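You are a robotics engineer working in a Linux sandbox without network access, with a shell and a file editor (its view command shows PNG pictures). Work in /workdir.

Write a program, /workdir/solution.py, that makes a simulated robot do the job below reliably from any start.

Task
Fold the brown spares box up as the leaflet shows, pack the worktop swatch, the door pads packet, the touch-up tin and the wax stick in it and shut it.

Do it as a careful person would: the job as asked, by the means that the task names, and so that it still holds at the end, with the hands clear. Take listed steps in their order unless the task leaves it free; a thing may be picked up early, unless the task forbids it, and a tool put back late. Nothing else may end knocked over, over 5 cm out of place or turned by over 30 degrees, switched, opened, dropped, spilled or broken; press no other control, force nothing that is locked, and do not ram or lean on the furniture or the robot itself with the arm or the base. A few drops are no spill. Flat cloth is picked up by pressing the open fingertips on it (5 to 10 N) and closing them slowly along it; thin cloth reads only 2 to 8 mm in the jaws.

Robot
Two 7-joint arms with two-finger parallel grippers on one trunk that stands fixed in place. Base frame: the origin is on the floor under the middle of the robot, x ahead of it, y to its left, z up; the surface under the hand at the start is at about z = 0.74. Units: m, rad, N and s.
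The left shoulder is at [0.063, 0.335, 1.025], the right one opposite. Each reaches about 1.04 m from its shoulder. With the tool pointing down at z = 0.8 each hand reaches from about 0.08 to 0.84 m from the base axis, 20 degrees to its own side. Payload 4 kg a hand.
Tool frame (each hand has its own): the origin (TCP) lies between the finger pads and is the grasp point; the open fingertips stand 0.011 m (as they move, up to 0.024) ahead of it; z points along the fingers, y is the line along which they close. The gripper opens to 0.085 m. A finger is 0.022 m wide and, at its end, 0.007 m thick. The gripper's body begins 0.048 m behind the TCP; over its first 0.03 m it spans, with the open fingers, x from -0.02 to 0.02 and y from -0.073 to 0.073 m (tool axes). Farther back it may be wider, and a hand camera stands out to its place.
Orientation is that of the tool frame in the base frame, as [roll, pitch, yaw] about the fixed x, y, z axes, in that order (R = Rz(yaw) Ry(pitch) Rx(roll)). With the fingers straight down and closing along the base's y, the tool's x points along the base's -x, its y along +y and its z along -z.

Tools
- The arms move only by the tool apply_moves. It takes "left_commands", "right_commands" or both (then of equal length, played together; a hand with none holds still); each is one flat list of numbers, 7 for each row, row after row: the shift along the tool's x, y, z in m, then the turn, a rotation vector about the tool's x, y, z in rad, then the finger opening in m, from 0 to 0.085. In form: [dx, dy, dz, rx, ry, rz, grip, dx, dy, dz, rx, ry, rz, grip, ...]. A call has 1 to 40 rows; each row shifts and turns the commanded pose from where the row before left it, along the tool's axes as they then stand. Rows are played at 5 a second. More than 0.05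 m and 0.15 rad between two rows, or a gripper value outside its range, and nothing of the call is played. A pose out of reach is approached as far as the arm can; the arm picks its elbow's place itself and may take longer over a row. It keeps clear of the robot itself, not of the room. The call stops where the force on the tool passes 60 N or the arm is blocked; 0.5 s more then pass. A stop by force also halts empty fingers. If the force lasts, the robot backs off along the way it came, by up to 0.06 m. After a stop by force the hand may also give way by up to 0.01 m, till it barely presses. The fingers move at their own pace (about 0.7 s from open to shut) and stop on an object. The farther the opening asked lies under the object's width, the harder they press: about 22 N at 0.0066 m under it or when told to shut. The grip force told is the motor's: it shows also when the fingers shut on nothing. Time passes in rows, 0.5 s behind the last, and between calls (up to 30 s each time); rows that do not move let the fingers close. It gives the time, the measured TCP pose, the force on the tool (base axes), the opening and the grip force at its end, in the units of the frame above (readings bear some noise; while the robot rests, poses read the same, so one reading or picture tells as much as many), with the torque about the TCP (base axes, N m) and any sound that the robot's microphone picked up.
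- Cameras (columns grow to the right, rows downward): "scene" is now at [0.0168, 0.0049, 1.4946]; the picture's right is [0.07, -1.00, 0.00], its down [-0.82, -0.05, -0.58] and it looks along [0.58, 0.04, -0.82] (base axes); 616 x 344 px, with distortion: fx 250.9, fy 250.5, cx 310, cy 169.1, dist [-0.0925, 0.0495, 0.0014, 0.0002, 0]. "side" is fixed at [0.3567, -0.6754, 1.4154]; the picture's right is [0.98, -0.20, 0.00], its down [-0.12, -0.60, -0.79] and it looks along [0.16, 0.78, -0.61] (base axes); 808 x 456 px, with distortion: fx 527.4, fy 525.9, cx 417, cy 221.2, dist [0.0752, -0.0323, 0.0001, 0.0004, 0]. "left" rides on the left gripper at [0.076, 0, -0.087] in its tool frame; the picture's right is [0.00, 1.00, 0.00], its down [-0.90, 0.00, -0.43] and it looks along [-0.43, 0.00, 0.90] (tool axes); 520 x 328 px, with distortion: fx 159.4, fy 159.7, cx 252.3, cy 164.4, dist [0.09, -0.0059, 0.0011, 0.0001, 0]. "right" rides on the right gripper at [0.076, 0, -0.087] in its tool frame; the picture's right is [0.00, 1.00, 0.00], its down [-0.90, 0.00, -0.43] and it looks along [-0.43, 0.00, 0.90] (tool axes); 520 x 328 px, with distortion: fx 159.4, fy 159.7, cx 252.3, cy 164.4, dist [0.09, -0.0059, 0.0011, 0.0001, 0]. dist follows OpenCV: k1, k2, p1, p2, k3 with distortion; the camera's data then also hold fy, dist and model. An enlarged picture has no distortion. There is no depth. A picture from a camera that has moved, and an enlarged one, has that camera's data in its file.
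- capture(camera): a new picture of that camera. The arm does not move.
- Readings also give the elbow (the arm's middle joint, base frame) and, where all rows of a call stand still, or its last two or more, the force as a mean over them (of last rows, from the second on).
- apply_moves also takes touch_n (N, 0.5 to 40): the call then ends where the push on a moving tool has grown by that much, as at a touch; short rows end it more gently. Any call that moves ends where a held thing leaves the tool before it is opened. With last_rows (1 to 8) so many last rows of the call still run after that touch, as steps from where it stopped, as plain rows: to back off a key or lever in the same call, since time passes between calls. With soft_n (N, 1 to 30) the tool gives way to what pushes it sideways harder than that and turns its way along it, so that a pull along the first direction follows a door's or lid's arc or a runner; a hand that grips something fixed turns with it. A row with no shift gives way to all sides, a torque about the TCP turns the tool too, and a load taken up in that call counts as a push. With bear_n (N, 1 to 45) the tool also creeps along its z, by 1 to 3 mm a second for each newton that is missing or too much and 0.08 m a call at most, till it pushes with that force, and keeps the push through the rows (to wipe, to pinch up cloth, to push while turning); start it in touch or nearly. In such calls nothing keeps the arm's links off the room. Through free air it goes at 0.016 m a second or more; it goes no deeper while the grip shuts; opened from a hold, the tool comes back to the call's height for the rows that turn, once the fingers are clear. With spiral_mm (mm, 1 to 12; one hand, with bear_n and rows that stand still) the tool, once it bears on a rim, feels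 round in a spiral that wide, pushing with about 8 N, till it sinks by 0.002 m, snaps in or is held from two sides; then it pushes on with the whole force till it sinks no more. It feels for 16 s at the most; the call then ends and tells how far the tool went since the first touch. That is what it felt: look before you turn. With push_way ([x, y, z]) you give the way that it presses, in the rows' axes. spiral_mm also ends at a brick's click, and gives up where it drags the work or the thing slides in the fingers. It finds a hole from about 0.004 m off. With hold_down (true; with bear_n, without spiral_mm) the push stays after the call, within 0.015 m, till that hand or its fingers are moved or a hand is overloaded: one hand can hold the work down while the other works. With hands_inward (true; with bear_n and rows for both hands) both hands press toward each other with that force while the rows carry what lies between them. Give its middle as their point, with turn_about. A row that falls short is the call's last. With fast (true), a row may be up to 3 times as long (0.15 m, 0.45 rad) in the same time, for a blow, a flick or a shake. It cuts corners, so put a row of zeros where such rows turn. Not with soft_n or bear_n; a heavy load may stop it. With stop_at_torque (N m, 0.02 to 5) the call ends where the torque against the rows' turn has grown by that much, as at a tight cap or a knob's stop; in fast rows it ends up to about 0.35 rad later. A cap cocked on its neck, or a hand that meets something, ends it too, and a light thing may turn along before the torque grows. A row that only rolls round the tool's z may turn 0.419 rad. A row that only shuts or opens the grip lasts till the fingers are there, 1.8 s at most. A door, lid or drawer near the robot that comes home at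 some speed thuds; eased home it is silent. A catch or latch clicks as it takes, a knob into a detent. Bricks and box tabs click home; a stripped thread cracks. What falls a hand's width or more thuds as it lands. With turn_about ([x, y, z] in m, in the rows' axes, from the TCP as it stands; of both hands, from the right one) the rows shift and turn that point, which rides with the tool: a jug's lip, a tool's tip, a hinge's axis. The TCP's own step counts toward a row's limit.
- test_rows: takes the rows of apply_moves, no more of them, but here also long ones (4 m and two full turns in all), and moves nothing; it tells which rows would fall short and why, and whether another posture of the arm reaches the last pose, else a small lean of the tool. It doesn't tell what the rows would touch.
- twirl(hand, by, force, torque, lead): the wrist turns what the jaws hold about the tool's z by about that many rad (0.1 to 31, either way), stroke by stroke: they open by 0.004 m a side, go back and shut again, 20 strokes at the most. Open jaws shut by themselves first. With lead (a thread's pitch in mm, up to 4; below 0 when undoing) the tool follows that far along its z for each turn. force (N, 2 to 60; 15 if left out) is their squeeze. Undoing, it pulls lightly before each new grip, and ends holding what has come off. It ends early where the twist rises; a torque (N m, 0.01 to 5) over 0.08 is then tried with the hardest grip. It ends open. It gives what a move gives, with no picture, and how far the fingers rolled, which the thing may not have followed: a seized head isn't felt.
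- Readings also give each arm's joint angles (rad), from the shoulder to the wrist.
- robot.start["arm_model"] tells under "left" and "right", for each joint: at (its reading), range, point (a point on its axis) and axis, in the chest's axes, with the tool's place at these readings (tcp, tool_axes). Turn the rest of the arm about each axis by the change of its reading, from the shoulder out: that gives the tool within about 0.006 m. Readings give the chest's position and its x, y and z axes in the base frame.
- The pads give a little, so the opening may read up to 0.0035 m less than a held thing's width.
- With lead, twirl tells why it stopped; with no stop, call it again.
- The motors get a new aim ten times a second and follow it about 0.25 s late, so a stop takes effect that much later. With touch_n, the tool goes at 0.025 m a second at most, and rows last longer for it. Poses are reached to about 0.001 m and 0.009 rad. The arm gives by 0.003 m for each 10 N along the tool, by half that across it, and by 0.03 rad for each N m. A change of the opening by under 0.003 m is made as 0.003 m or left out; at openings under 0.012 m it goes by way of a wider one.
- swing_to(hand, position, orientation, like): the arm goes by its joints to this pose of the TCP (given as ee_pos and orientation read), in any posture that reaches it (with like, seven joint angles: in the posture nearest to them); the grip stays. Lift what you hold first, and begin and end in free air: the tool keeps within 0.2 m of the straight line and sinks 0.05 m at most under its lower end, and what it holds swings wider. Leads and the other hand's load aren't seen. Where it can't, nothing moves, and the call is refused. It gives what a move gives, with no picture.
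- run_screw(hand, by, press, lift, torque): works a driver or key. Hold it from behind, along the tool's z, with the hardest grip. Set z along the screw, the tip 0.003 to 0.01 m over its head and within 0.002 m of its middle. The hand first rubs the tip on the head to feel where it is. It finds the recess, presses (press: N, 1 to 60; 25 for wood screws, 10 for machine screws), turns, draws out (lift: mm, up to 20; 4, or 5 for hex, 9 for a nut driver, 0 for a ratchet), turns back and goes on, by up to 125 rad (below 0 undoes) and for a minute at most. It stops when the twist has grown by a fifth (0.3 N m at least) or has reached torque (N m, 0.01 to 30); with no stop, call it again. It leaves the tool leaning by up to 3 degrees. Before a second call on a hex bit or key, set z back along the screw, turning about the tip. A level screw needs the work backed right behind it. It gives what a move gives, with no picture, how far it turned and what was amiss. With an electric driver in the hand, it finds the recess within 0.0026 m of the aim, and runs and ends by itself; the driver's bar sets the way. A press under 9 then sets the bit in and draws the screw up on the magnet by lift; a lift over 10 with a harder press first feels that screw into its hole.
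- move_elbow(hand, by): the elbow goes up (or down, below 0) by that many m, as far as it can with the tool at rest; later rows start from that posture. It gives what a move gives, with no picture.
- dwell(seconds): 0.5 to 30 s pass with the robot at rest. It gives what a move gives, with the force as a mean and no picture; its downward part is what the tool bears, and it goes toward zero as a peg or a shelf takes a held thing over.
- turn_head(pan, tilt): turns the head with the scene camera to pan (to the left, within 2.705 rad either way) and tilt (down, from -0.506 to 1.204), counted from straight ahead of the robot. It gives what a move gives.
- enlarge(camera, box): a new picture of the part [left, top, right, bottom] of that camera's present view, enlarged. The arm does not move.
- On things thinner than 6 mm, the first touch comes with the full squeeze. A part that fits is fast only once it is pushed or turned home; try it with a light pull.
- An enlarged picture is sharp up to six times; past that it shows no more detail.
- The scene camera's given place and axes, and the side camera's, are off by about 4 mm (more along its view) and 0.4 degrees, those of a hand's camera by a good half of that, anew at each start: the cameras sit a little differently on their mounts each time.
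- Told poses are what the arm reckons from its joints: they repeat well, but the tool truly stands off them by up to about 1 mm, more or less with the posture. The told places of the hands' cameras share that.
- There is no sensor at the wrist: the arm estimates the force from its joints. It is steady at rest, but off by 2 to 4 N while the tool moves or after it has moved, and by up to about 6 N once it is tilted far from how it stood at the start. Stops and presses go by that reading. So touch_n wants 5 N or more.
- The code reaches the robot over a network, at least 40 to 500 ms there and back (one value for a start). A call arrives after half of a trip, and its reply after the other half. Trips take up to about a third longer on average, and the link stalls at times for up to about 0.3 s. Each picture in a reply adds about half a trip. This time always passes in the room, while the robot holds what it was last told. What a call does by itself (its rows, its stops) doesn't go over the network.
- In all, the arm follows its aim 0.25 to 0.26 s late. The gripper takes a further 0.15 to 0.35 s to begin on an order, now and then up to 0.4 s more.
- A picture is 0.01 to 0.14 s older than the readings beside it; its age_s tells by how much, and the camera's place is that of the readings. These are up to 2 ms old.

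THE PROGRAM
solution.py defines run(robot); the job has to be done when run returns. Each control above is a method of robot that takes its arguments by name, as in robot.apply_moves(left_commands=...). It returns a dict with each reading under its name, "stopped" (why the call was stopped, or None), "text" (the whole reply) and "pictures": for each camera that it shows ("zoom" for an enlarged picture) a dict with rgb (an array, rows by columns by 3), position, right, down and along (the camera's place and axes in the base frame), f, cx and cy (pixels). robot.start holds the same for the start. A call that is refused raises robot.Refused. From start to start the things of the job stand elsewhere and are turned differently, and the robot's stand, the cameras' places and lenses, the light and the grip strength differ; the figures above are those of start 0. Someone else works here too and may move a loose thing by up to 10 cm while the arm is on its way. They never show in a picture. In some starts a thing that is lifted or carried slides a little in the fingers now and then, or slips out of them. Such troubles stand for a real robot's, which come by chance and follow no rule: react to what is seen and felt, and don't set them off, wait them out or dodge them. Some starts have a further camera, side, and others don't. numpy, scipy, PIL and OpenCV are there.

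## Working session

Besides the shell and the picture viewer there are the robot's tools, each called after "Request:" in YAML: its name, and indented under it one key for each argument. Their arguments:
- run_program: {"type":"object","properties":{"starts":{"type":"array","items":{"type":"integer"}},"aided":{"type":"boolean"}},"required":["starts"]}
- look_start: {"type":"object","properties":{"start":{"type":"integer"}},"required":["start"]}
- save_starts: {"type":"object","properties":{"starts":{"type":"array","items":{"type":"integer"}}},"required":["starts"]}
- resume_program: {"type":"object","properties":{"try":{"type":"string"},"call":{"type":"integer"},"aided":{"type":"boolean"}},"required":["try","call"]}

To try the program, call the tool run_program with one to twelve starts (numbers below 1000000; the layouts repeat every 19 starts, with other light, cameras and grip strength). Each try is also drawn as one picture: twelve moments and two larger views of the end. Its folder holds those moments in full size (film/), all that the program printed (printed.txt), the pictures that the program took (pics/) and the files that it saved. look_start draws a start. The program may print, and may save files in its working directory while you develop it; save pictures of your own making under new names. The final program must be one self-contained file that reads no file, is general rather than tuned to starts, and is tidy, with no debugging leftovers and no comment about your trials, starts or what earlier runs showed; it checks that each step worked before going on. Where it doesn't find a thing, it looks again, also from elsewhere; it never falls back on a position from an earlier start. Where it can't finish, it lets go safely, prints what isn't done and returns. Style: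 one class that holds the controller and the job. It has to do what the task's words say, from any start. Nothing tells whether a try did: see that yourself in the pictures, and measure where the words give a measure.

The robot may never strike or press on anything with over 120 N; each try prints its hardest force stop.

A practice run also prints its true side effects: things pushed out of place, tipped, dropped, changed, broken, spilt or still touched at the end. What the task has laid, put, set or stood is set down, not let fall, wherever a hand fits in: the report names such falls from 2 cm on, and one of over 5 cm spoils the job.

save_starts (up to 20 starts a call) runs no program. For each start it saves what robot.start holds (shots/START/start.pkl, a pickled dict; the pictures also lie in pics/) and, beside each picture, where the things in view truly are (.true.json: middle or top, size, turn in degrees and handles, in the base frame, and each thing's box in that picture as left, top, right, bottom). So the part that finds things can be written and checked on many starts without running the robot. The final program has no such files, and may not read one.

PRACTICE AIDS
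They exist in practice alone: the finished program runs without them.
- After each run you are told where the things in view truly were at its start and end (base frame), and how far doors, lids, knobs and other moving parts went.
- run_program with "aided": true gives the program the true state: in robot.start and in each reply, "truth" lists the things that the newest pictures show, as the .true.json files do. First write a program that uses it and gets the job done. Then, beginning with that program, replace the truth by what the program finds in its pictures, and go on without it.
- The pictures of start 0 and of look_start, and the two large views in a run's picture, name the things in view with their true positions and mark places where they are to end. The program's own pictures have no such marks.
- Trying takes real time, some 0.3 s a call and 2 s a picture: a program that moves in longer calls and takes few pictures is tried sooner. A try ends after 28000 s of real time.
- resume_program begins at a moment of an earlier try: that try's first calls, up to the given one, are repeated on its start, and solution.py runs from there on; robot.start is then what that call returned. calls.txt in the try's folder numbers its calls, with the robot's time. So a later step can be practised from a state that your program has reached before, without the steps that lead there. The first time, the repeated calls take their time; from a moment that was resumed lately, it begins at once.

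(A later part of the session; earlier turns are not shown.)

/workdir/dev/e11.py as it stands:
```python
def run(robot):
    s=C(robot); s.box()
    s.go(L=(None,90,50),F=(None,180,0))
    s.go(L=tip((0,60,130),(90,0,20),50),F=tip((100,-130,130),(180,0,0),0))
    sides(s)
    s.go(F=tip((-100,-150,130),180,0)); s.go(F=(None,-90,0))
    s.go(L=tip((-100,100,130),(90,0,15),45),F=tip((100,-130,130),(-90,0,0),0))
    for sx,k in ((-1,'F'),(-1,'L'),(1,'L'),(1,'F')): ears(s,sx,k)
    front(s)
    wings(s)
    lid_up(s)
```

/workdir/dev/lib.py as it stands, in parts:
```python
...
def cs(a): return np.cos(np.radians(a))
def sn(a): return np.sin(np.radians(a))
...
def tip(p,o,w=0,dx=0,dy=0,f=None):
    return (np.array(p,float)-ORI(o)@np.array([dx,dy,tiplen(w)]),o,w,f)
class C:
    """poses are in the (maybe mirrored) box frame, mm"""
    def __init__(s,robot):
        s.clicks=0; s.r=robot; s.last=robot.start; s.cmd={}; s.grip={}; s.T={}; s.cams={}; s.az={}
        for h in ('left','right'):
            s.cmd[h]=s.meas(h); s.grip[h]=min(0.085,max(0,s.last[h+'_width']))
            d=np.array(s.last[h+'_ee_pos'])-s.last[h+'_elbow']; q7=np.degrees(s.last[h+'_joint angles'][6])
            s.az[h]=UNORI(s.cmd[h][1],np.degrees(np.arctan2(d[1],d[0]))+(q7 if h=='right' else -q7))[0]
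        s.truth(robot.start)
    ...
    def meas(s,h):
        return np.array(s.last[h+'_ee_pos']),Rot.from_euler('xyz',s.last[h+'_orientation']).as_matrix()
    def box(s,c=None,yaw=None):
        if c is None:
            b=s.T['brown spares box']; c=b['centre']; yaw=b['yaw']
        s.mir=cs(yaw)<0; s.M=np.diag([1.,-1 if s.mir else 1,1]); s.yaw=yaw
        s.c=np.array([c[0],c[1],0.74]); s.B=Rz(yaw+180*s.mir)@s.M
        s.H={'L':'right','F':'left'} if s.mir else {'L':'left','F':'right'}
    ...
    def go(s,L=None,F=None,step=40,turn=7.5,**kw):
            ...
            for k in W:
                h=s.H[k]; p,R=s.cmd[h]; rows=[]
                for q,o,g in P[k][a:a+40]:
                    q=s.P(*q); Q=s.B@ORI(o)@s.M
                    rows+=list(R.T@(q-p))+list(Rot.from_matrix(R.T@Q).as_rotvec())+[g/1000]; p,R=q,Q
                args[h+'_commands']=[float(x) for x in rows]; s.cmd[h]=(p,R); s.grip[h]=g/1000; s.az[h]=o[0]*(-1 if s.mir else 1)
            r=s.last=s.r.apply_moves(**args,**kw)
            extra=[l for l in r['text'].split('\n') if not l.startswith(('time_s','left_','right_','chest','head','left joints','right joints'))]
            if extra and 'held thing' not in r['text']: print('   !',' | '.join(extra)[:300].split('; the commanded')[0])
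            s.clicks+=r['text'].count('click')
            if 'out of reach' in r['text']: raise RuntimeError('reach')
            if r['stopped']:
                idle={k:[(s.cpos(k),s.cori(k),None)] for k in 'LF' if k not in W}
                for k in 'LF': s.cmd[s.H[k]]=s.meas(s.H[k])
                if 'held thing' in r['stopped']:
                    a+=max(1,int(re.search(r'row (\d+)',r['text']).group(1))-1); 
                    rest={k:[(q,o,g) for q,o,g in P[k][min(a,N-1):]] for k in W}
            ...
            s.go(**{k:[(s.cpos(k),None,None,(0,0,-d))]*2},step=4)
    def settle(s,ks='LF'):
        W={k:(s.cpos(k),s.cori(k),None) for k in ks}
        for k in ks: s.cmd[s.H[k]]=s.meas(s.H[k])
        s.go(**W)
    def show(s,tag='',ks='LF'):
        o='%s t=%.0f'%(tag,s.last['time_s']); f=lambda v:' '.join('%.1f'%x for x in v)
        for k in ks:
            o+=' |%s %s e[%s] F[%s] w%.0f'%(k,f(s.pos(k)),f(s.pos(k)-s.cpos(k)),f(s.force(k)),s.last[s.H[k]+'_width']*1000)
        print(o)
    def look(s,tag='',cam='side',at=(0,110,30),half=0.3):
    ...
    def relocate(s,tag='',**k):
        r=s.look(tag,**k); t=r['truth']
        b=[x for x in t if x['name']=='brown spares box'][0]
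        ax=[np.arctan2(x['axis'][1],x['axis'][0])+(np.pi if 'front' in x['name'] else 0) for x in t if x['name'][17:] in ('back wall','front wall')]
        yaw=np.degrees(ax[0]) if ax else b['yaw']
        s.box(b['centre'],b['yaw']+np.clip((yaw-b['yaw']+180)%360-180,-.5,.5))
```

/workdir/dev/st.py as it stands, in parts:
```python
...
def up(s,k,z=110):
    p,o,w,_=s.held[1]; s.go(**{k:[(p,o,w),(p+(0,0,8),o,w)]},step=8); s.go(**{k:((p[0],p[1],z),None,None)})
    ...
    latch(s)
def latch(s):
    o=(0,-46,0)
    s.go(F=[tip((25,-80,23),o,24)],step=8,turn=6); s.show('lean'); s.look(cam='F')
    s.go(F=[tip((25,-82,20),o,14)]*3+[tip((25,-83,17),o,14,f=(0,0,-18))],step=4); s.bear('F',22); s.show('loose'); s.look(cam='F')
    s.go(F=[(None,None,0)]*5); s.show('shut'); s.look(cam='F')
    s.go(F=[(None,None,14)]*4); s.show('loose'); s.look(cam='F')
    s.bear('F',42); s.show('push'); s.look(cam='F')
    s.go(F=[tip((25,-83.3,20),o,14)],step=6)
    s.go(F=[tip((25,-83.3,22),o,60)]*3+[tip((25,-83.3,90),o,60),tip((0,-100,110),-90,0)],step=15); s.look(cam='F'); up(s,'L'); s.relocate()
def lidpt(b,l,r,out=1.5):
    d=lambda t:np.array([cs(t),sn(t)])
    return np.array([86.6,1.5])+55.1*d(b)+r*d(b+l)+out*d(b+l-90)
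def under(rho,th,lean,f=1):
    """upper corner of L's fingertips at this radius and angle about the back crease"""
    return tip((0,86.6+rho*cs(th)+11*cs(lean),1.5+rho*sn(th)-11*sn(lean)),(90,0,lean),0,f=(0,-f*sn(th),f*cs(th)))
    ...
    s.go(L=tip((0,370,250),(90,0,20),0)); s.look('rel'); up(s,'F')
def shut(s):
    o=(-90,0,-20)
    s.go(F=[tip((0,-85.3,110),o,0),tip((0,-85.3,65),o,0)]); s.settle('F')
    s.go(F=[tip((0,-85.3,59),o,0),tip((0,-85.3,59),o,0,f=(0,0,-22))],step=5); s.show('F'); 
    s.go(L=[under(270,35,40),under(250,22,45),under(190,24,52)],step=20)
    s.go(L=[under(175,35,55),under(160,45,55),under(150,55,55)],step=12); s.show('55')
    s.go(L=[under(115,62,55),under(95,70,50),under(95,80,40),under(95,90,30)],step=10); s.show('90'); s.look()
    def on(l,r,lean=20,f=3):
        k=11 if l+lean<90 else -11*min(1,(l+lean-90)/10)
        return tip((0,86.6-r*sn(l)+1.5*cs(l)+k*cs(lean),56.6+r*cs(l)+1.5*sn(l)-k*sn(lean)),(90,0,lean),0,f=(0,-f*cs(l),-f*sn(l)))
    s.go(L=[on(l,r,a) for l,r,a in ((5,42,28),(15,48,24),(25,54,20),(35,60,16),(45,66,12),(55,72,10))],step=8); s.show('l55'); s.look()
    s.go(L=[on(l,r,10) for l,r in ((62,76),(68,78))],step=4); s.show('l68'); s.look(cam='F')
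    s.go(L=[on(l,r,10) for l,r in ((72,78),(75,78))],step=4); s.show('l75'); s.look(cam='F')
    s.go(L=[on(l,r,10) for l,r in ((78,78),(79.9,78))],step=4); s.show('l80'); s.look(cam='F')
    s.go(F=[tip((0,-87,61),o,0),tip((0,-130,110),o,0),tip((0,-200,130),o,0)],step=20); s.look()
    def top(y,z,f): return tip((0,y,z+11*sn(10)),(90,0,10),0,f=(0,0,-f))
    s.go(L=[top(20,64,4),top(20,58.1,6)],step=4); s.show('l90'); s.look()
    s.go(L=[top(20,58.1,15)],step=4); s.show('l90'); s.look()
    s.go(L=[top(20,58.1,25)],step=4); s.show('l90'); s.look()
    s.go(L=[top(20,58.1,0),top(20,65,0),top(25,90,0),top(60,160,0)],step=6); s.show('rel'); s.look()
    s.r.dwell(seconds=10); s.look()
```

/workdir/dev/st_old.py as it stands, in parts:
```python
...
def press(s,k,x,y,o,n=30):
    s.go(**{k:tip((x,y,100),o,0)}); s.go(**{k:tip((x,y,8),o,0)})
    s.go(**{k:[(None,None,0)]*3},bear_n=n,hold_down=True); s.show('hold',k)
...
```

```bash
cd /workdir; awk 'NR>=88 && NR<=140' runs/040_start14/calls.txt | cut -c1-170; cat dev/e13.py | head -30; python3 - <<'E'
import json
print(open('/workdir/runs/040_start14/pics/089_zoom.json').read()[:600])
E
```

```text
88 190.4 s enlarge
89 193.8 s apply_moves
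90 193.9 s enlarge
91 195.7 s apply_moves
92 195.8 s enlarge
93 199.4 s apply_moves
94 199.4 s enlarge
95 202.3 s apply_moves
96 202.4 s enlarge
97 204.3 s apply_moves
98 204.3 s enlarge
99 206.4 s apply_moves
100 206.4 s enlarge
101 208.4 s apply_moves
102 210.6 s apply_moves
103 210.7 s enlarge
104 212.7 s apply_moves
105 213.7 s apply_moves
106 213.8 s enlarge
107 215.8 s apply_moves
108 215.8 s enlarge
109 218.3 s apply_moves
110 218.3 s enlarge
111 220.3 s apply_moves
112 222.6 s apply_moves
113 224.5 s apply_moves
114 225.5 s apply_moves
115 225.6 s enlarge
116 227.8 s apply_moves
117 229.7 s apply_moves
118 235.7 s apply_moves
119 235.8 s enlarge
120 237.3 s apply_moves
121 238.1 s apply_moves
122 239.3 s apply_moves
123 239.3 s enlarge
124 242.1 s apply_moves
125 250.6 s apply_moves
126 252.9 s apply_moves
127 253.7 s apply_moves
128 256.0 s apply_moves
129 258.1 s apply_moves
130 259.0 s apply_moves
131 262.6 s apply_moves
132 263.6 s apply_moves
133 265.8 s apply_moves
134 265.8 s enlarge
135 268.8 s apply_moves
136 268.9 s enlarge
137 270.9 s apply_moves
138 278.9 s apply_moves
139 282.4 s dwell
140 282.5 s enlarge
def run(robot):
    s=C(robot); s.box((0.48,0.03),-176); s.relocate()
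    s.go(L=tip((0,40,6),(90,0,15),70,f=(0,0,-25)),step=5)
    o=(0,-46,0)
    s.go(F=[tip((25,-80,22),o,24)],step=8,turn=6); s.show('lean'); s.look(cam='F')
    s.go(F=[tip((25,-81,17),o,24),tip((25,-82,16),o,24,f=(0,0,-5))],step=4); s.show('touch'); s.look(cam='F')
    s.go(F=[tip((25,-83.3,16),o,0,f=(0,0,-8))]*6); s.show('shut'); s.look(cam='F')
    for z,f in ((15,20),(14,30),(14,38),(13,44)):
        s.go(F=[tip((25,-83.3,z),o,0,f=(0,0,-f))]*2,step=4); s.show('push'); s.look(cam='F')
    s.go(F=[tip((25,-83.3,16),o,0)],step=6)
    s.go(F=[tip((25,-83.3,20),o,60)]*3+[tip((25,-83.3,90),o,60)],step=15); s.look(cam='F')
{"position": [0.3008, -0.7726, 1.4382], "right": [0.9583, -0.2858, 0.0], "down": [-0.1878, -0.6297, -0.7538], "along": [0.2155, 0.7224, -0.6571], "f": 1332.6, "cx": 440.9, "cy": 188.0, "age_s": 0.024}
```

```bash
cd /workdir; python3 - <<'E'
s=open('dev/lib.py').read()
s=s.replace("    def settle(s,ks='LF'):","""    def press(s,k,n,rows=5,way=(0,0,-1),w=None,**kw):
        h=s.H[k]; R=s.meas(h)[1]
        if w is not None: s.grip[h]=w/1000
        r=s.last=s.r.apply_moves(**{h+'_commands':[0,0,0,0,0,0,float(s.grip[h])]*rows},bear_n=n,push_way=[float(x) for x in R.T@s.B@np.array(way,float)],**kw)
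        s.clicks+=r['text'].count('click')
        print('   !!',' | '.join(l for l in r['text'].split('\\n') if not l.startswith(('time_s','left_','right_','chest','head','left joints','right joints')))[:400])
        s.cmd[h]=s.meas(h)
    def settle(s,ks='LF'):""")
s=s.replace("""if extra and 'held thing' not in r['text']: print('   !',' | '.join(extra)[:300].split('; the commanded')[0])""",
"""extra=[l for l in extra if 'stops so far' not in l]
            if extra and (s.verbose or 'held thing' not in r['text']): print('   !',' | '.join(extra)[:400])""")
s=s.replace("s.clicks=0;","s.clicks=0; s.verbose=0;")
open('dev/lib.py','w').write(s)
E
cat > dev/e15.py <<'E'
def run(robot):
    s=C(robot); s.box((0.475,0.036),-175); s.relocate(); s.verbose=1
    s.show('start')
    o=(0,-46,0)
    s.go(F=[tip((25,-83.3,20),o,24)]+[tip((25,-83.3,20),o,11)]*4,step=4); s.show('w11'); s.look(cam='F')
    for n in (20,30,38,45):
        s.press('F',n,8); s.show('p%d'%n); s.look(cam='F')
        if s.clicks: break
    s.go(F=[tip((25,-83.3,20),o,14)],step=6)
    s.go(F=[tip((25,-83.3,22),o,60)]*3+[tip((25,-83.3,90),o,60),tip((0,-100,110),-90,0)],step=15); s.look(cam='F')
E
cat dev/lib.py dev/st.py dev/e15.py > solution.py
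```

```text
(no output)
```

Request:
resume_program:
  try: "runs/040_start14"
  call: 103
  aided: true

```text
start 14: the program ran to its end; ended at 232 s after 16 calls; force stops 0; side effects: spares box is still touched; picture: runs/041_start14/film.png
truly, at the start (base frame, m): brown spares box middle [0.471, 0.035, 0.741], turned -176.0 degrees; worktop swatch middle [0.468, 0.37, 0.75], turned -162.0 degrees; brown spares box inside top [0.471, 0.033, 0.743], turned -176.0 degrees; door pads packet middle [0.54, -0.441, 0.75], turned -119.0 degrees; touch-up tin middle [0.597, 0.271, 0.753], turned -119.0 degrees; wax stick middle [0.755, 0.199, 0.749], turned 65.0 degrees; brown spares box back wall middle [0.478, -0.079, 0.741], turned to -0.0 degrees (shut 90.0, open 0.0); brown spares box right back ear middle [0.359, -0.085, 0.741], turned to 0.0 degrees (shut 90.0, open 0.0); brown spares box lid middle [0.485, -0.188, 0.741], turned to 0.0 degrees (shut 90.0, open 0.0); brown spares box right lid wing middle [0.377, -0.198, 0.741], turned to 0.0 degrees (shut 90.0, open 0.0); brown spares box left back ear middle [0.597, -0.07, 0.741], turned to 0.0 degrees (shut 90.0, open 0.0); brown spares box right side middle [0.352, 0.027, 0.741], turned to -0.0 degrees (shut 90.0, open 0.0); brown spares box left lid wing middle [0.594, -0.185, 0.741], turned to 0.0 degrees (shut 90.0, open 0.0); brown spares box inner wall middle [0.46, 0.21, 0.741], turned to -0.0 degrees (shut 90.0, open 0.0); brown spares box wall top middle [0.462, 0.18, 0.741], turned to -0.0 degrees (shut 90.0, open 0.0); brown spares box left side middle [0.59, 0.042, 0.741], turned to 0.0 degrees (shut 90.0, open 0.0)
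truly, at the end (base frame, m): brown spares box middle [0.482, 0.033, 0.741], turned -178.0 degrees; worktop swatch middle [0.468, 0.37, 0.75], turned -162.0 degrees; brown spares box inside top [0.482, 0.032, 0.743], turned -178.0 degrees; door pads packet middle [0.54, -0.441, 0.75], turned -119.0 degrees; touch-up tin middle [0.597, 0.271, 0.753], turned -119.0 degrees; wax stick middle [0.755, 0.199, 0.749], turned 65.0 degrees; brown spares box inner wall middle [0.479, 0.137, 0.799], turned to 69.7 degrees (shut 90.0, open 0.0); brown spares box back wall middle [0.486, -0.081, 0.741], turned to 0.0 degrees (shut 90.0, open 0.0); brown spares box left back ear middle [0.55, -0.052, 0.771], turned to 81.8 degrees (shut 90.0, open 0.0); brown spares box wall top middle [0.478, 0.16, 0.783], turned to 39.2 degrees (shut 90.0, open 0.0); brown spares box right back ear middle [0.42, -0.057, 0.771], turned to 79.7 degrees (shut 90.0, open 0.0); brown spares box front wall middle [0.478, 0.14, 0.76], turned to 43.1 degrees (shut 90.0, open 0.0); brown spares box right front ear middle [0.414, 0.118, 0.771], turned to 82.3 degrees (shut 90.0, open 0.0); brown spares box left side middle [0.576, 0.037, 0.769], turned to 84.9 degrees (shut 90.0, open 0.0); brown spares box right side middle [0.389, 0.03, 0.769], turned to 85.2 degrees (shut 90.0, open 0.0); brown spares box left front ear middle [0.544, 0.123, 0.771], turned to 81.2 degrees (shut 90.0, open 0.0)
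truly, parts that move: brown spares box back wall turns from 90 (shut) to 0 (open) degrees: -0 at the start, -0 to -0 on the way, 0 at the end; brown spares box right back ear turns from 90 (shut) to 0 (open) degrees: 0 at the start, -38.4 to 157.3 on the way, 79.7 at the end; brown spares box lid turns from 90 (shut) to 0 (open) degrees: 0 at the start, 0 to 0 on the way, 0 at the end; brown spares box right lid wing turns from 90 (shut) to 0 (open) degrees: 0 at the start, 0 to 0 on the way, 0 at the end; brown spares box left back ear turns from 90 (shut) to 0 (open) degrees: 0 at the start, -39.6 to 161.8 on the way, 81.8 at the end; brown spares box right side turns from 90 (shut) to 0 (open) degrees: -0 at the start, -0 to 149.5 on the way, 85.2 at the end; brown spares box left lid wing turns from 90 (shut) to 0 (open) degrees: 0 at the start, 0 to 0 on the way, 0 at the end; brown spares box inner wall turns from 90 (shut) to 0 (open) degrees: -0 at the start, -0 to 118.8 on the way, 69.7 at the end
  LOOK  [4.63 4.42 1.  ] 2 t0 FRONT=90 INNER=116 TOP=50 far_be=82 far_fe=90 far_side=88 nr_be=80 nr_fe=90 nr_side=88
start t=211 |L -1.6 43.5 18.9 e[0.0 0.0 0.0] F[-1.0 2.2 32.7] w75 |F 6.8 -81.6 40.1 e[0.0 0.0 0.0] F[-0.6 3.8 2.7] w24
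   ! stopped in row 6 (left hand): the held thing left the tool; the commanded pose is now the measured one
w11 t=216 |L 0.9 42.5 18.8 e[2.5 -1.0 -0.1] F[0.6 0.0 7.4] w77 |F 7.2 -83.5 38.1 e[-0.4 -0.2 1.3] F[-1.2 0.9 6.4] w12
  LOOK  [ 0.1 -2.   1. ] 0 t0 FRONT=90 INNER=118 TOP=58 far_be=82 far_fe=90 far_side=88 nr_be=80 nr_fe=90 nr_side=88
   !! 
p20 t=218 |L 0.8 42.5 18.8 e[2.4 -1.0 -0.1] F[0.5 0.3 7.7] w77 |F 7.4 -84.5 35.0 e[0.0 0.0 0.0] F[-2.0 -0.2 19.6] w10
  LOOK  [ 0.1 -2.   1. ] 0 t0 FRONT=90 INNER=119 TOP=60 far_be=82 far_fe=90 far_side=88 nr_be=80 nr_fe=90 nr_side=88
   !! 
p30 t=220 |L 0.7 42.6 18.8 e[2.2 -0.9 -0.1] F[0.7 0.3 7.5] w77 |F 7.1 -84.5 33.2 e[0.0 0.0 0.0] F[-3.7 -0.7 31.4] w10
  LOOK  [ 1.1  -1.95  1.  ] 0 t0 FRONT=90 INNER=112 TOP=67 far_be=82 far_fe=90 far_side=88 nr_be=80 nr_fe=90 nr_side=88
   !! 
p38 t=223 |L 0.7 42.6 18.8 e[2.2 -0.9 -0.1] F[0.9 0.3 7.3] w77 |F 6.9 -84.5 32.5 e[0.0 0.0 0.0] F[-4.1 -1.4 36.5] w10
  LOOK  [ 1.1  -1.95  1.  ] 0 t0 FRONT=90 INNER=109 TOP=69 far_be=82 far_fe=90 far_side=88 nr_be=80 nr_fe=90 nr_side=88
   !! 
p45 t=225 |L 0.7 42.6 18.8 e[2.2 -0.9 -0.1] F[1.0 0.3 7.1] w77 |F 6.9 -84.5 32.1 e[0.0 0.0 0.0] F[-6.7 -2.6 44.2] w10
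  LOOK  [ 1.1  -1.95  1.  ] 0 t0 FRONT=90 INNER=109 TOP=69 far_be=82 far_fe=90 far_side=88 nr_be=80 nr_fe=90 nr_side=88
  LOOK  [ 2.05 -0.9   1.  ] 1 t0 FRONT=43 INNER=70 TOP=39 far_be=82 far_fe=81 far_side=85 nr_be=80 nr_fe=82 nr_side=85
```

```bash
cd /workdir
cat > dev/e15.py <<'E'
def run(robot):
    s=C(robot); s.box((0.475,0.036),-175); s.relocate(); s.verbose=1
    s.show('start')
    o=(0,-46,0)
    s.go(F=[tip((25,-83.3,20),o,24)]+[tip((25,-83.3,20),o,13)]*4,step=4); s.show('w13'); s.look(cam='F')
    for n,w in ((36,13),(36,0),(45,0),(45,13),(45,0),(45,13)):
        s.press('F',n,8,w=w); s.show('p%d'%n); s.look(cam='F')
        if s.clicks: break
    s.go(F=[tip((25,-83.3,20),o,14)],step=6)
    s.go(F=[tip((25,-83.3,22),o,60)]*3+[tip((25,-83.3,90),o,60),tip((0,-100,110),-90,0)],step=15); s.look(cam='F')
E
cat dev/lib.py dev/st.py dev/e15.py > solution.py
```

```text
(no output)
```

Request:
resume_program:
  try: "runs/040_start14"
  call: 103
  aided: true

```text
start 14: the program ran to its end; ended at 228 s after 13 calls; force stops 0; side effects: spares box is still touched; picture: runs/042_start14/film.png
truly, at the start (base frame, m): brown spares box middle [0.471, 0.035, 0.741], turned -176.0 degrees; worktop swatch middle [0.468, 0.37, 0.75], turned -162.0 degrees; brown spares box inside top [0.471, 0.033, 0.743], turned -176.0 degrees; door pads packet middle [0.54, -0.441, 0.75], turned -119.0 degrees; touch-up tin middle [0.597, 0.271, 0.753], turned -119.0 degrees; wax stick middle [0.755, 0.199, 0.749], turned 65.0 degrees; brown spares box back wall middle [0.478, -0.079, 0.741], turned to -0.0 degrees (shut 90.0, open 0.0); brown spares box right back ear middle [0.359, -0.085, 0.741], turned to 0.0 degrees (shut 90.0, open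 0.0); brown spares box lid middle [0.485, -0.188, 0.741], turned to 0.0 degrees (shut 90.0, open 0.0); brown spares box right lid wing middle [0.377, -0.198, 0.741], turned to 0.0 degrees (shut 90.0, open 0.0); brown spares box left back ear middle [0.597, -0.07, 0.741], turned to 0.0 degrees (shut 90.0, open 0.0); brown spares box right side middle [0.352, 0.027, 0.741], turned to -0.0 degrees (shut 90.0, open 0.0); brown spares box left lid wing middle [0.594, -0.185, 0.741], turned to 0.0 degrees (shut 90.0, open 0.0); brown spares box inner wall middle [0.46, 0.21, 0.741], turned to -0.0 degrees (shut 90.0, open 0.0); brown spares box wall top middle [0.462, 0.18, 0.741], turned to -0.0 degrees (shut 90.0, open 0.0); brown spares box left side middle [0.59, 0.042, 0.741], turned to 0.0 degrees (shut 90.0, open 0.0)
truly, at the end (base frame, m): brown spares box middle [0.48, 0.033, 0.741], turned -177.0 degrees; worktop swatch middle [0.468, 0.37, 0.75], turned -162.0 degrees; brown spares box inside top [0.48, 0.031, 0.743], turned -177.0 degrees; door pads packet middle [0.54, -0.441, 0.75], turned -119.0 degrees; touch-up tin middle [0.597, 0.271, 0.753], turned -119.0 degrees; wax stick middle [0.755, 0.199, 0.749], turned 65.0 degrees; brown spares box wall top middle [0.476, 0.116, 0.797], turned to 81.9 degrees (shut 90.0, open 0.0); brown spares box back wall middle [0.486, -0.082, 0.742], turned to 0.0 degrees (shut 90.0, open 0.0); brown spares box right back ear middle [0.422, -0.059, 0.77], turned to 79.7 degrees (shut 90.0, open 0.0); brown spares box left back ear middle [0.548, -0.052, 0.77], turned to 81.8 degrees (shut 90.0, open 0.0); brown spares box front wall middle [0.476, 0.119, 0.769], turned to 89.5 degrees (shut 90.0, open 0.0); brown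 spares box inner wall middle [0.476, 0.112, 0.77], turned to 97.3 degrees (shut 90.0, open 0.0); brown spares box right side middle [0.388, 0.028, 0.769], turned to 88.8 degrees (shut 90.0, open 0.0); brown spares box left side middle [0.572, 0.037, 0.769], turned to 88.8 degrees (shut 90.0, open 0.0); brown spares box lid middle [0.492, -0.19, 0.742], turned to -0.0 degrees (shut 90.0, open 0.0); brown spares box right lid wing middle [0.383, -0.199, 0.742], turned to 0.0 degrees (shut 90.0, open 0.0)
truly, parts that move: brown spares box back wall turns from 90 (shut) to 0 (open) degrees: -0 at the start, -0 to -0 on the way, 0 at the end; brown spares box right back ear turns from 90 (shut) to 0 (open) degrees: 0 at the start, 0 to 79.7 on the way, 79.7 at the end; brown spares box lid turns from 90 (shut) to 0 (open) degrees: 0 at the start, 0 to 0 on the way, -0 at the end; brown spares box right lid wing turns from 90 (shut) to 0 (open) degrees: 0 at the start, 0 to 0 on the way, 0 at the end; brown spares box left back ear turns from 90 (shut) to 0 (open) degrees: 0 at the start, 0 to 81.8 on the way, 81.8 at the end; brown spares box right side turns from 90 (shut) to 0 (open) degrees: -0 at the start, -0 to 88.8 on the way, 88.8 at the end; brown spares box left lid wing turns from 90 (shut) to 0 (open) degrees: 0 at the start, 0 to 0 on the way, 0 at the end; brown spares box inner wall turns from 90 (shut) to 0 (open) degrees: -0 at the start, -0 to 120.4 on the way, 97.3 at the end
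  LOOK  [4.63 4.42 1.  ] 2 t0 FRONT=90 INNER=116 TOP=50 far_be=82 far_side=88 nr_be=80 nr_fe=90 nr_side=88
start t=211 |L -1.5 43.3 18.9 e[0.0 0.0 0.0] F[-1.0 2.2 32.7] w75 |F 6.7 -81.7 40.1 e[0.0 0.0 0.0] F[-0.6 3.8 2.7] w24
w13 t=213 |L -1.5 43.3 18.9 e[0.0 0.0 0.0] F[-1.1 1.9 32.6] w75 |F 6.9 -82.7 38.3 e[-0.7 0.6 1.5] F[-1.6 3.6 8.1] w14
  LOOK  [0. 0. 1.] 0 t0 FRONT=90 INNER=120 TOP=54 far_be=82 far_side=88 nr_be=80 nr_side=88
   !! 
p36 t=215 |L -1.6 43.3 18.9 e[-0.1 0.0 0.0] F[-0.7 1.9 32.1] w75 |F 5.7 -82.3 32.4 e[0.0 0.0 0.0] F[-7.0 2.6 36.9] w14
  LOOK  [0. 0. 1.] 0 t0 FRONT=90 INNER=106 TOP=70 far_be=82 far_side=88 nr_be=80 nr_side=88
   !! 
p36 t=218 |L -1.6 43.2 18.8 e[-0.1 -0.1 -0.1] F[-2.1 1.6 33.7] w75 |F 5.9 -83.5 32.4 e[0.0 0.0 0.0] F[-3.7 -0.5 36.0] w10
  LOOK  [0. 0. 1.] 0 t0 FRONT=90 INNER=109 TOP=71 far_be=82 far_side=88 nr_be=80 nr_side=88
   !! heard: click, click
p45 t=220 |L -1.6 43.2 18.8 e[-0.1 -0.1 -0.1] F[-1.9 2.0 33.4] w75 |F 5.4 -83.9 30.8 e[0.0 0.0 0.0] F[-6.7 -1.2 41.7] w10
  LOOK  [0. 0. 1.] 0 t0 FRONT=90 INNER=99 TOP=81 far_be=82 far_side=89 nr_be=80 nr_side=89
  LOOK  [ 0.05 -1.    1.  ] 0 t0 FRONT=90 INNER=97 TOP=82 far_be=82 far_side=89 nr_be=80 nr_side=89
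```

```bash
cd /workdir
python3 - <<'E'
s=open('/workdir/dev/st.py').read()
a=s.index('def latch(s):'); b=s.index('def lidpt')
s=s[:a]+'''def latch(s):
    o=(0,-46,0); s.clicks=0
    s.go(F=[tip((25,-80,23),o,24)],step=8,turn=6); s.show('lean'); s.look(cam='F')
    s.go(F=[tip((25,-83.3,20),o,24)]+[tip((25,-83.3,20),o,13)]*4,step=4)
    for n,w in ((38,13),(38,0),(45,0),(45,13),(45,0),(45,13),(45,0)):
        s.press('F',n,8,w=w); s.show('p%d'%n,'F'); s.look(cam='F')
        if s.clicks>1: break
    s.press('F',40,10,w=14); s.show('seat','F'); s.look(cam='F')
    s.go(F=[tip((25,-83.3,20),o,14)],step=6)
    s.go(F=[tip((25,-83.3,22),o,60)]*3+[tip((25,-83.3,90),o,60),tip((0,-100,110),-90,0)],step=15); s.look(cam='F'); up(s,'L'); s.relocate()
'''+s[b:]
a=s.index('def shut(s):')
s=s[:a]+'''def shut(s):
    o=(-90,0,-35); e=np.array([0,-11*cs(35),11*sn(35)])
    e=np.array([0,11*cs(35),11*sn(35)])
    s.go(F=[tip(e+(0,-83.3,110),o,0),tip(e+(0,-83.3,65),o,0)]); s.settle('F')
    s.go(F=[tip(e+(0,-83.3,58.3),o,0),tip(e+(0,-83.3,58.3),o,0,f=(0,0,-22))],step=5); s.show('F')
    s.go(L=[under(270,35,40),under(250,22,45),under(190,24,52)],step=20)
    s.go(L=[under(175,35,55),under(160,45,55),under(150,55,55)],step=12); s.show('55')
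    s.go(L=[under(115,62,55),under(95,70,50),under(85,80,45),under(80,90,40)],step=10); s.show('90'); s.look()
    def on(l,r,lean,f):
        return tip((0,86.6-r*sn(l)+1.5*cs(l)+11*cs(lean),56.6+r*cs(l)+1.5*sn(l)-11*sn(lean)),(90,0,lean),0,f=(0,-f*cs(l),-f*sn(l)))
    s.go(L=[on(l,r,a,f) for l,r,a,f in ((5,25,40,5),(15,24,40,6),(25,22,40,7),(35,20,38,8),(45,18,36,9),(55,17,35,9))],step=4); s.show('l55'); s.look()
    def clamp(l,f=25,h=0):
        return tip((0,86.6-6*sn(l)+1.5*cs(l),56.6+6*cs(l)+1.5*sn(l)),(90,0,90-l),0,f=(0,-h,-f))
    s.go(L=[clamp(55,12,4),clamp(55,25,3)],step=4); s.show('clamp'); s.look()
    s.go(F=[tip(e+(0,-83.3,59),o,0),tip(e+(0,-95,66),o,0),tip((0,-150,110),o,0)],step=10); s.show('F off'); s.look()
    s.go(L=[clamp(66,25,3)],turn=3); s.show('66'); s.look()
    def flap(l,f,lean,r=27,n=0):
        a=90+l+f; d=lambda t:np.array([cs(t),sn(t)])
        p=np.array([86.6,56.6])+163*d(90+l)+r*d(a)+1.5*d(a-90)
        return tip((0,p[0]-11*cs(lean),p[1]-11*sn(lean)),(-90,0,-lean),0,f=(0,*(-n*d(a-90))))
    s.go(F=[tip((0,-140,135),(-90,0,-35),0),flap(62,45,35)],step=15); s.settle('F'); s.look(cam='F')
    for l,f,n in ((66,58,1),(67,70,3),(68,84,5),(69,98,6),(72,100,6),(76,99,6),(79,96,6)):
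        s.go(F=[flap(l,f,35,n=n)],step=3); s.show('flap %d %d'%(l,f)); s.look(cam='F')
    s.go(L=[clamp(79,25,3)],turn=3)
    s.go(F=[tip((0,-120,85),(-90,0,-35),0),tip((0,-110,130),(-90,0,-10),0)],step=8); s.show('off'); s.look()
    def top(y,z,f): return tip((0,y,z),(-90,0,0),0,f=(0,0,-f))
    s.go(F=[top(-50,110,0),top(-50,85,0),top(-50,58.1,3)],step=5); s.show('l90'); s.look()
    s.go(F=[top(-50,58.1,15)],L=[clamp(88,20,3)],step=4); s.show('l90'); s.look()
    s.go(L=[clamp(88,0),tip((0,100,90),(90,0,10),0),tip((0,200,150),(90,0,10),0)],step=10); s.look()
    s.go(F=[top(-50,58.1,0),top(-50,65,0),top(-60,90,0),top(-160,160,0)],step=6); s.show('rel'); s.look()
    s.r.dwell(seconds=30); s.look()
'''
s=s.replace("    o=(-90,0,-35); e=np.array([0,-11*cs(35),11*sn(35)])\n","    o=(-90,0,-35)\n")
open('/workdir/dev/st.py','w').write(s)
E
cat dev/lib.py dev/st.py dev/e11.py > solution.py
```

```text
(no output)
```

Request:
run_program:
  starts: [14]
  aided: true

```text
start 14: the program ran to its end; ended at 403 s after 200 calls; force stops 0; side effects: none; picture: runs/043_start14/film.png
truly, at the start (base frame, m): brown spares box middle [0.471, 0.035, 0.741], turned -176.0 degrees; worktop swatch middle [0.468, 0.37, 0.75], turned -162.0 degrees; brown spares box inside top [0.471, 0.033, 0.743], turned -176.0 degrees; door pads packet middle [0.54, -0.441, 0.75], turned -119.0 degrees; touch-up tin middle [0.597, 0.271, 0.753], turned -119.0 degrees; wax stick middle [0.755, 0.199, 0.749], turned 65.0 degrees; brown spares box back wall middle [0.478, -0.079, 0.741], turned to -0.0 degrees (shut 90.0, open 0.0); brown spares box right back ear middle [0.359, -0.085, 0.741], turned to 0.0 degrees (shut 90.0, open 0.0); brown spares box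 lid middle [0.485, -0.188, 0.741], turned to 0.0 degrees (shut 90.0, open 0.0); brown spares box right lid wing middle [0.377, -0.198, 0.741], turned to 0.0 degrees (shut 90.0, open 0.0); brown spares box left back ear middle [0.597, -0.07, 0.741], turned to 0.0 degrees (shut 90.0, open 0.0); brown spares box right side middle [0.352, 0.027, 0.741], turned to -0.0 degrees (shut 90.0, open 0.0); brown spares box left lid wing middle [0.594, -0.185, 0.741], turned to 0.0 degrees (shut 90.0, open 0.0); brown spares box inner wall middle [0.46, 0.21, 0.741], turned to -0.0 degrees (shut 90.0, open 0.0); brown spares box wall top middle [0.462, 0.18, 0.741], turned to -0.0 degrees (shut 90.0, open 0.0); brown spares box left side middle [0.59, 0.042, 0.741], turned to 0.0 degrees (shut 90.0, open 0.0)
truly, at the end (base frame, m): brown spares box middle [0.483, 0.038, 0.741], turned -179.0 degrees; worktop swatch middle [0.468, 0.37, 0.75], turned -162.0 degrees; brown spares box inside top [0.483, 0.036, 0.743], turned -179.0 degrees; door pads packet middle [0.54, -0.441, 0.75], turned -119.0 degrees; touch-up tin middle [0.597, 0.271, 0.753], turned -119.0 degrees; wax stick middle [0.755, 0.199, 0.749], turned 65.0 degrees; brown spares box wall top middle [0.481, 0.121, 0.797], turned to 79.2 degrees (shut 90.0, open 0.0); brown spares box inner wall middle [0.481, 0.118, 0.771], turned to 99.9 degrees (shut 90.0, open 0.0); brown spares box front wall middle [0.481, 0.125, 0.769], turned to 89.6 degrees (shut 90.0, open 0.0); brown spares box right front ear middle [0.418, 0.12, 0.77], turned to 89.9 degrees (shut 90.0, open 0.0); brown spares box left front ear middle [0.544, 0.123, 0.77], turned to 89.7 degrees (shut 90.0, open 0.0); brown spares box right side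 middle [0.391, 0.036, 0.769], turned to 88.6 degrees (shut 90.0, open 0.0); brown spares box left side middle [0.575, 0.04, 0.769], turned to 88.6 degrees (shut 90.0, open 0.0); brown spares box right back ear middle [0.422, -0.051, 0.77], turned to 81.9 degrees (shut 90.0, open 0.0); brown spares box left back ear middle [0.548, -0.048, 0.77], turned to 82.2 degrees (shut 90.0, open 0.0); brown spares box back wall middle [0.486, -0.073, 0.754], turned to 27.2 degrees (shut 90.0, open 0.0)
truly, parts that move: brown spares box back wall turns from 90 (shut) to 0 (open) degrees: -0 at the start, -0.1 to 68 on the way, 27.2 at the end; brown spares box right back ear turns from 90 (shut) to 0 (open) degrees: 0 at the start, -37.3 to 157 on the way, 81.9 at the end; brown spares box lid turns from 90 (shut) to 0 (open) degrees: 0 at the start, 0 to 11.6 on the way, 4.5 at the end; brown spares box right lid wing turns from 90 (shut) to 0 (open) degrees: 0 at the start, 0 to 163.1 on the way, 93.4 at the end; brown spares box left back ear turns from 90 (shut) to 0 (open) degrees: 0 at the start, -35.5 to 162.8 on the way, 82.2 at the end; brown spares box right side turns from 90 (shut) to 0 (open) degrees: -0 at the start, -0 to 149.2 on the way, 88.6 at the end; brown spares box left lid wing turns from 90 (shut) to 0 (open) degrees: 0 at the start, 0 to 172 on the way, 98.5 at the end; brown spares box inner wall turns from 90 (shut) to 0 (open) degrees: -0 at the start, -0 to 122.7 on the way, 99.9 at the end
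e=89 far_wing=98 nr_be=79 nr_side=89 nr_wing=163
  LOOK rel [ 1.01 -0.99  2.  ] 0 t0 INNER=98 far_be=82 far_side=89 far_wing=98 nr_be=79 nr_side=89 nr_wing=93
bite t=340 |L 0.6 359.6 24.4 e[0.8 10.3 0.9] F[0.2 16.3 1.6] w0 |F -0.9 154.6 24.9 e[5.0 3.1 21.0] F[-0.6 -2.0 29.6] w53
broke du=-3.4 t=342 |L 0.4 351.9 50.6 e[0.5 8.0 1.9] F[-0.7 14.6 3.2] w0 |F -0.9 154.3 24.9 e[5.0 2.8 21.0] F[-0.7 -2.4 29.7] w53
  LOOK  [ 1.05 -1.97  2.  ] 0 t0 FLAP=34 INNER=98 far_be=82 far_side=89 far_wing=98 nr_be=79 nr_side=89 nr_wing=93
  LOOK rel [ 1.05 -1.97  2.  ] 0 t0 FLAP=13 INNER=98 far_be=82 far_side=89 far_wing=98 nr_be=79 nr_side=89 nr_wing=93
over t=354 |L 0.1 312.2 62.6 e[0.1 -0.1 -0.9] F[-1.7 4.6 0.8] w0 |F -0.9 154.3 24.9 e[5.0 2.8 21.0] F[-0.8 -2.1 29.7] w53
  LOOK held [ 1.05 -1.97  2.  ] 0 t0 FLAP=94 INNER=98 far_be=82 far_side=89 far_wing=98 nr_be=79 nr_side=89 nr_wing=93
  LOOK rel [ 1.05 -1.97  2.  ] 0 t0 FLAP=52 INNER=98 far_be=82 far_side=89 far_wing=98 nr_be=79 nr_side=89 nr_wing=93
hold t=371 |F -0.7 -18.7 25.5 e[4.9 3.9 17.1] F[0.5 1.5 29.6] w52
pinch t=378 |L -0.6 322.4 34.2 e[-0.6 -1.2 -0.2] F[-2.6 -2.3 1.6] w3 |F -0.8 -18.6 25.4 e[4.8 4.0 17.0] F[0.3 1.3 29.2] w53
  LOOK  [0. 0. 1.] 0 t0 FLAP=59 FRONT=90 INNER=98 TOP=81 far_be=82 far_fe=90 far_side=89 nr_fe=90 nr_side=89
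b30 t=382 |L -0.5 278.9 147.6 e[-1.0 -1.8 -2.0] F[-0.8 -5.9 -5.0] w3 |F -0.8 -18.6 25.4 e[4.8 4.0 17.0] F[0.4 1.5 29.2] w53
  LOOK  [0. 0. 1.] 0 t0 FLAP=50 FRONT=90 INNER=98 TOP=81 far_be=82 far_fe=90 far_side=89 lid=12 nr_fe=90 nr_side=88
b60 t=385 |L -0.4 184.0 226.0 e[-1.0 0.1 -2.2] F[-2.2 -3.1 -7.8] w3 |F -0.8 -18.4 25.4 e[4.8 4.2 17.0] F[0.4 1.7 29.0] w53
  LOOK  [0. 0. 1.] 0 t0 FLAP=44 FRONT=90 INNER=100 TOP=79 far_fe=90 far_side=89 lid=11 nr_be=86 nr_fe=90 nr_side=88
b75 t=386 |L -0.2 123.9 244.7 e[-0.8 0.5 -2.3] F[-1.9 -0.4 -8.2] w3 |F -0.8 -18.3 25.4 e[4.8 4.3 17.0] F[0.3 1.7 29.3] w53
  LOOK  [0. 0. 1.] 0 t0 BACK=68 FLAP=41 FRONT=90 INNER=100 TOP=79 far_fe=90 far_side=89 lid=10 nr_fe=90 nr_side=88
down t=394 |L -0.2 274.4 155.3 e[-0.2 -0.1 0.4] F[-1.4 -1.4 0.5] w3 |F -0.7 -18.3 25.4 e[4.9 4.3 17.0] F[0.5 1.6 29.0] w53
  LOOK  [0. 0. 1.] 0 t0 FLAP=52 FRONT=90 INNER=100 TOP=79 far_fe=90 far_side=89 lid=4 nr_be=82 nr_fe=90 nr_side=88
  LOOK rel [0. 0. 1.] 0 t0 FLAP=52 FRONT=90 INNER=100 TOP=79 far_be=82 far_fe=90 far_side=89 nr_be=82 nr_fe=90 nr_side=88
  LOOK rel [0. 0. 1.] 0 t0 BACK=27 FRONT=90 INNER=100 TOP=79 far_be=82 far_fe=90 far_side=89 nr_be=82 nr_fe=90 nr_side=89
```

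```bash
cd /workdir; grep -A24 '^165' runs/043_start14/printed.txt | cut -c1-200; tail -2 runs/043_start14/calls.txt
cat > dev/e16.py <<'E'
def run(robot):
    s=C(robot); s.box((0.483,0.038),-179); s.relocate(); s.verbose=1
    shut(s)
E
cat dev/lib.py dev/st.py dev/e16.py > solution.py
```

```text
165 t=209 |L -2.4 47.1 19.5 e[3.3 -1.2 17.0] F[-6.5 5.1 35.1] w75 |F -0.2 -70.6 41.5 e[-0.2 6.4 10.7] F[-4.0 5.3 19.5] w28
  LOOK  [-0.12  4.    1.  ] 0 t0 FRONT=89 INNER=108 TOP=46 far_be=82 far_fe=90 far_side=86 nr_be=79 nr_fe=90 nr_side=86
lean t=214 |L -3.2 46.0 19.3 e[2.6 -2.4 16.8] F[-2.9 1.7 26.7] w75 |F 8.4 -78.1 40.7 e[0.6 1.9 1.2] F[-0.8 4.3 2.3] w24
  LOOK  [2.   0.06 1.  ] 0 t0 FRONT=90 INNER=114 TOP=48 far_be=82 far_fe=90 far_side=87 nr_be=79 nr_fe=90 nr_side=87
   !! 
p38 t=222 |F 6.5 -82.8 33.1 e[0.0 0.0 0.0] F[-4.5 -2.2 36.0] w12
  LOOK  [ 2.03 -0.94  1.  ] 0 t0 FRONT=90 INNER=110 TOP=66 far_be=82 far_fe=90 far_side=88 nr_be=79 nr_fe=90 nr_side=88
   !! 
p38 t=225 |F 6.7 -83.8 32.5 e[0.0 0.0 0.0] F[-4.2 -3.0 36.2] w10
  LOOK  [ 2.03 -0.94  1.  ] 0 t0 FRONT=90 INNER=111 TOP=69 far_be=82 far_fe=90 far_side=88 nr_be=79 nr_fe=90 nr_side=88
   !! 
p45 t=228 |F 6.8 -83.8 32.4 e[0.0 0.0 0.0] F[-5.7 -3.7 43.7] w10
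  LOOK  [ 2.03 -0.94  1.  ] 0 t0 FRONT=90 INNER=110 TOP=70 far_be=82 far_fe=90 far_side=88 nr_be=79 nr_fe=90 nr_side=88
   !! heard: click, click
p45 t=230 |F 6.4 -82.5 30.3 e[0.0 0.0 0.0] F[-4.4 -3.2 46.6] w14
  LOOK  [ 2.03 -0.94  1.  ] 0 t0 FRONT=90 INNER=99 TOP=80 far_be=82 far_fe=90 far_side=89 nr_be=79 nr_fe=90 nr_side=89
   !! 
seat t=233 |F 6.5 -82.3 30.4 e[0.0 0.0 0.0] F[-3.3 -2.9 40.2] w14
  LOOK  [ 2.03 -0.94  1.  ] 0 t0 FRONT=90 INNER=98 TOP=81 far_be=82 far_fe=90 far_side=89 nr_be=79 nr_fe=90 nr_side=89
  LOOK  [ 2.03 -0.94  1.  ] 0 t0 FRONT=90 INNER=98 TOP=81 far_be=82 far_fe=90 far_side=89 nr_be=79 nr_fe=90 nr_side=89
  LOOK  [ 3.06 -1.91  2.  ] 0 t0 FRONT=90 INNER=98 TOP=81 far_be=82 far_fe=90 far_side=89 nr_be=79 nr_fe=90 nr_side=89
hold t=261 |F -1.0 156.8 25.3 e[4.5 6.3 21.4] F[-0.7 1.4 29.4] w52
bite t=268 |L 141.1 220.3 24.9 e[10.0 2.3 5.5] F[15.2 -0.2 2.5] w0 |F -3.6 156.6 25.1 e[1.9 6.0 21.2] F[-3.2 1.1 29.1] w53
broke du=-4.9 t=270 |L 132.8 220.7 50.1 e[7.8 2.6 4.2] F[11.3 2.2 0.9] w0 |F -3.8 156.5 25.1 e[1.7 5.9 21.2] F[-3.3 0.7 29.3] w53
  LOOK  [0. 0. 2.] 1 t0 INNER=98 far_be=82 far_side=89 far_wing=33 nr_be=79 nr_side=89
199 402.4 s apply_moves
200 403.3 s apply_moves
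```

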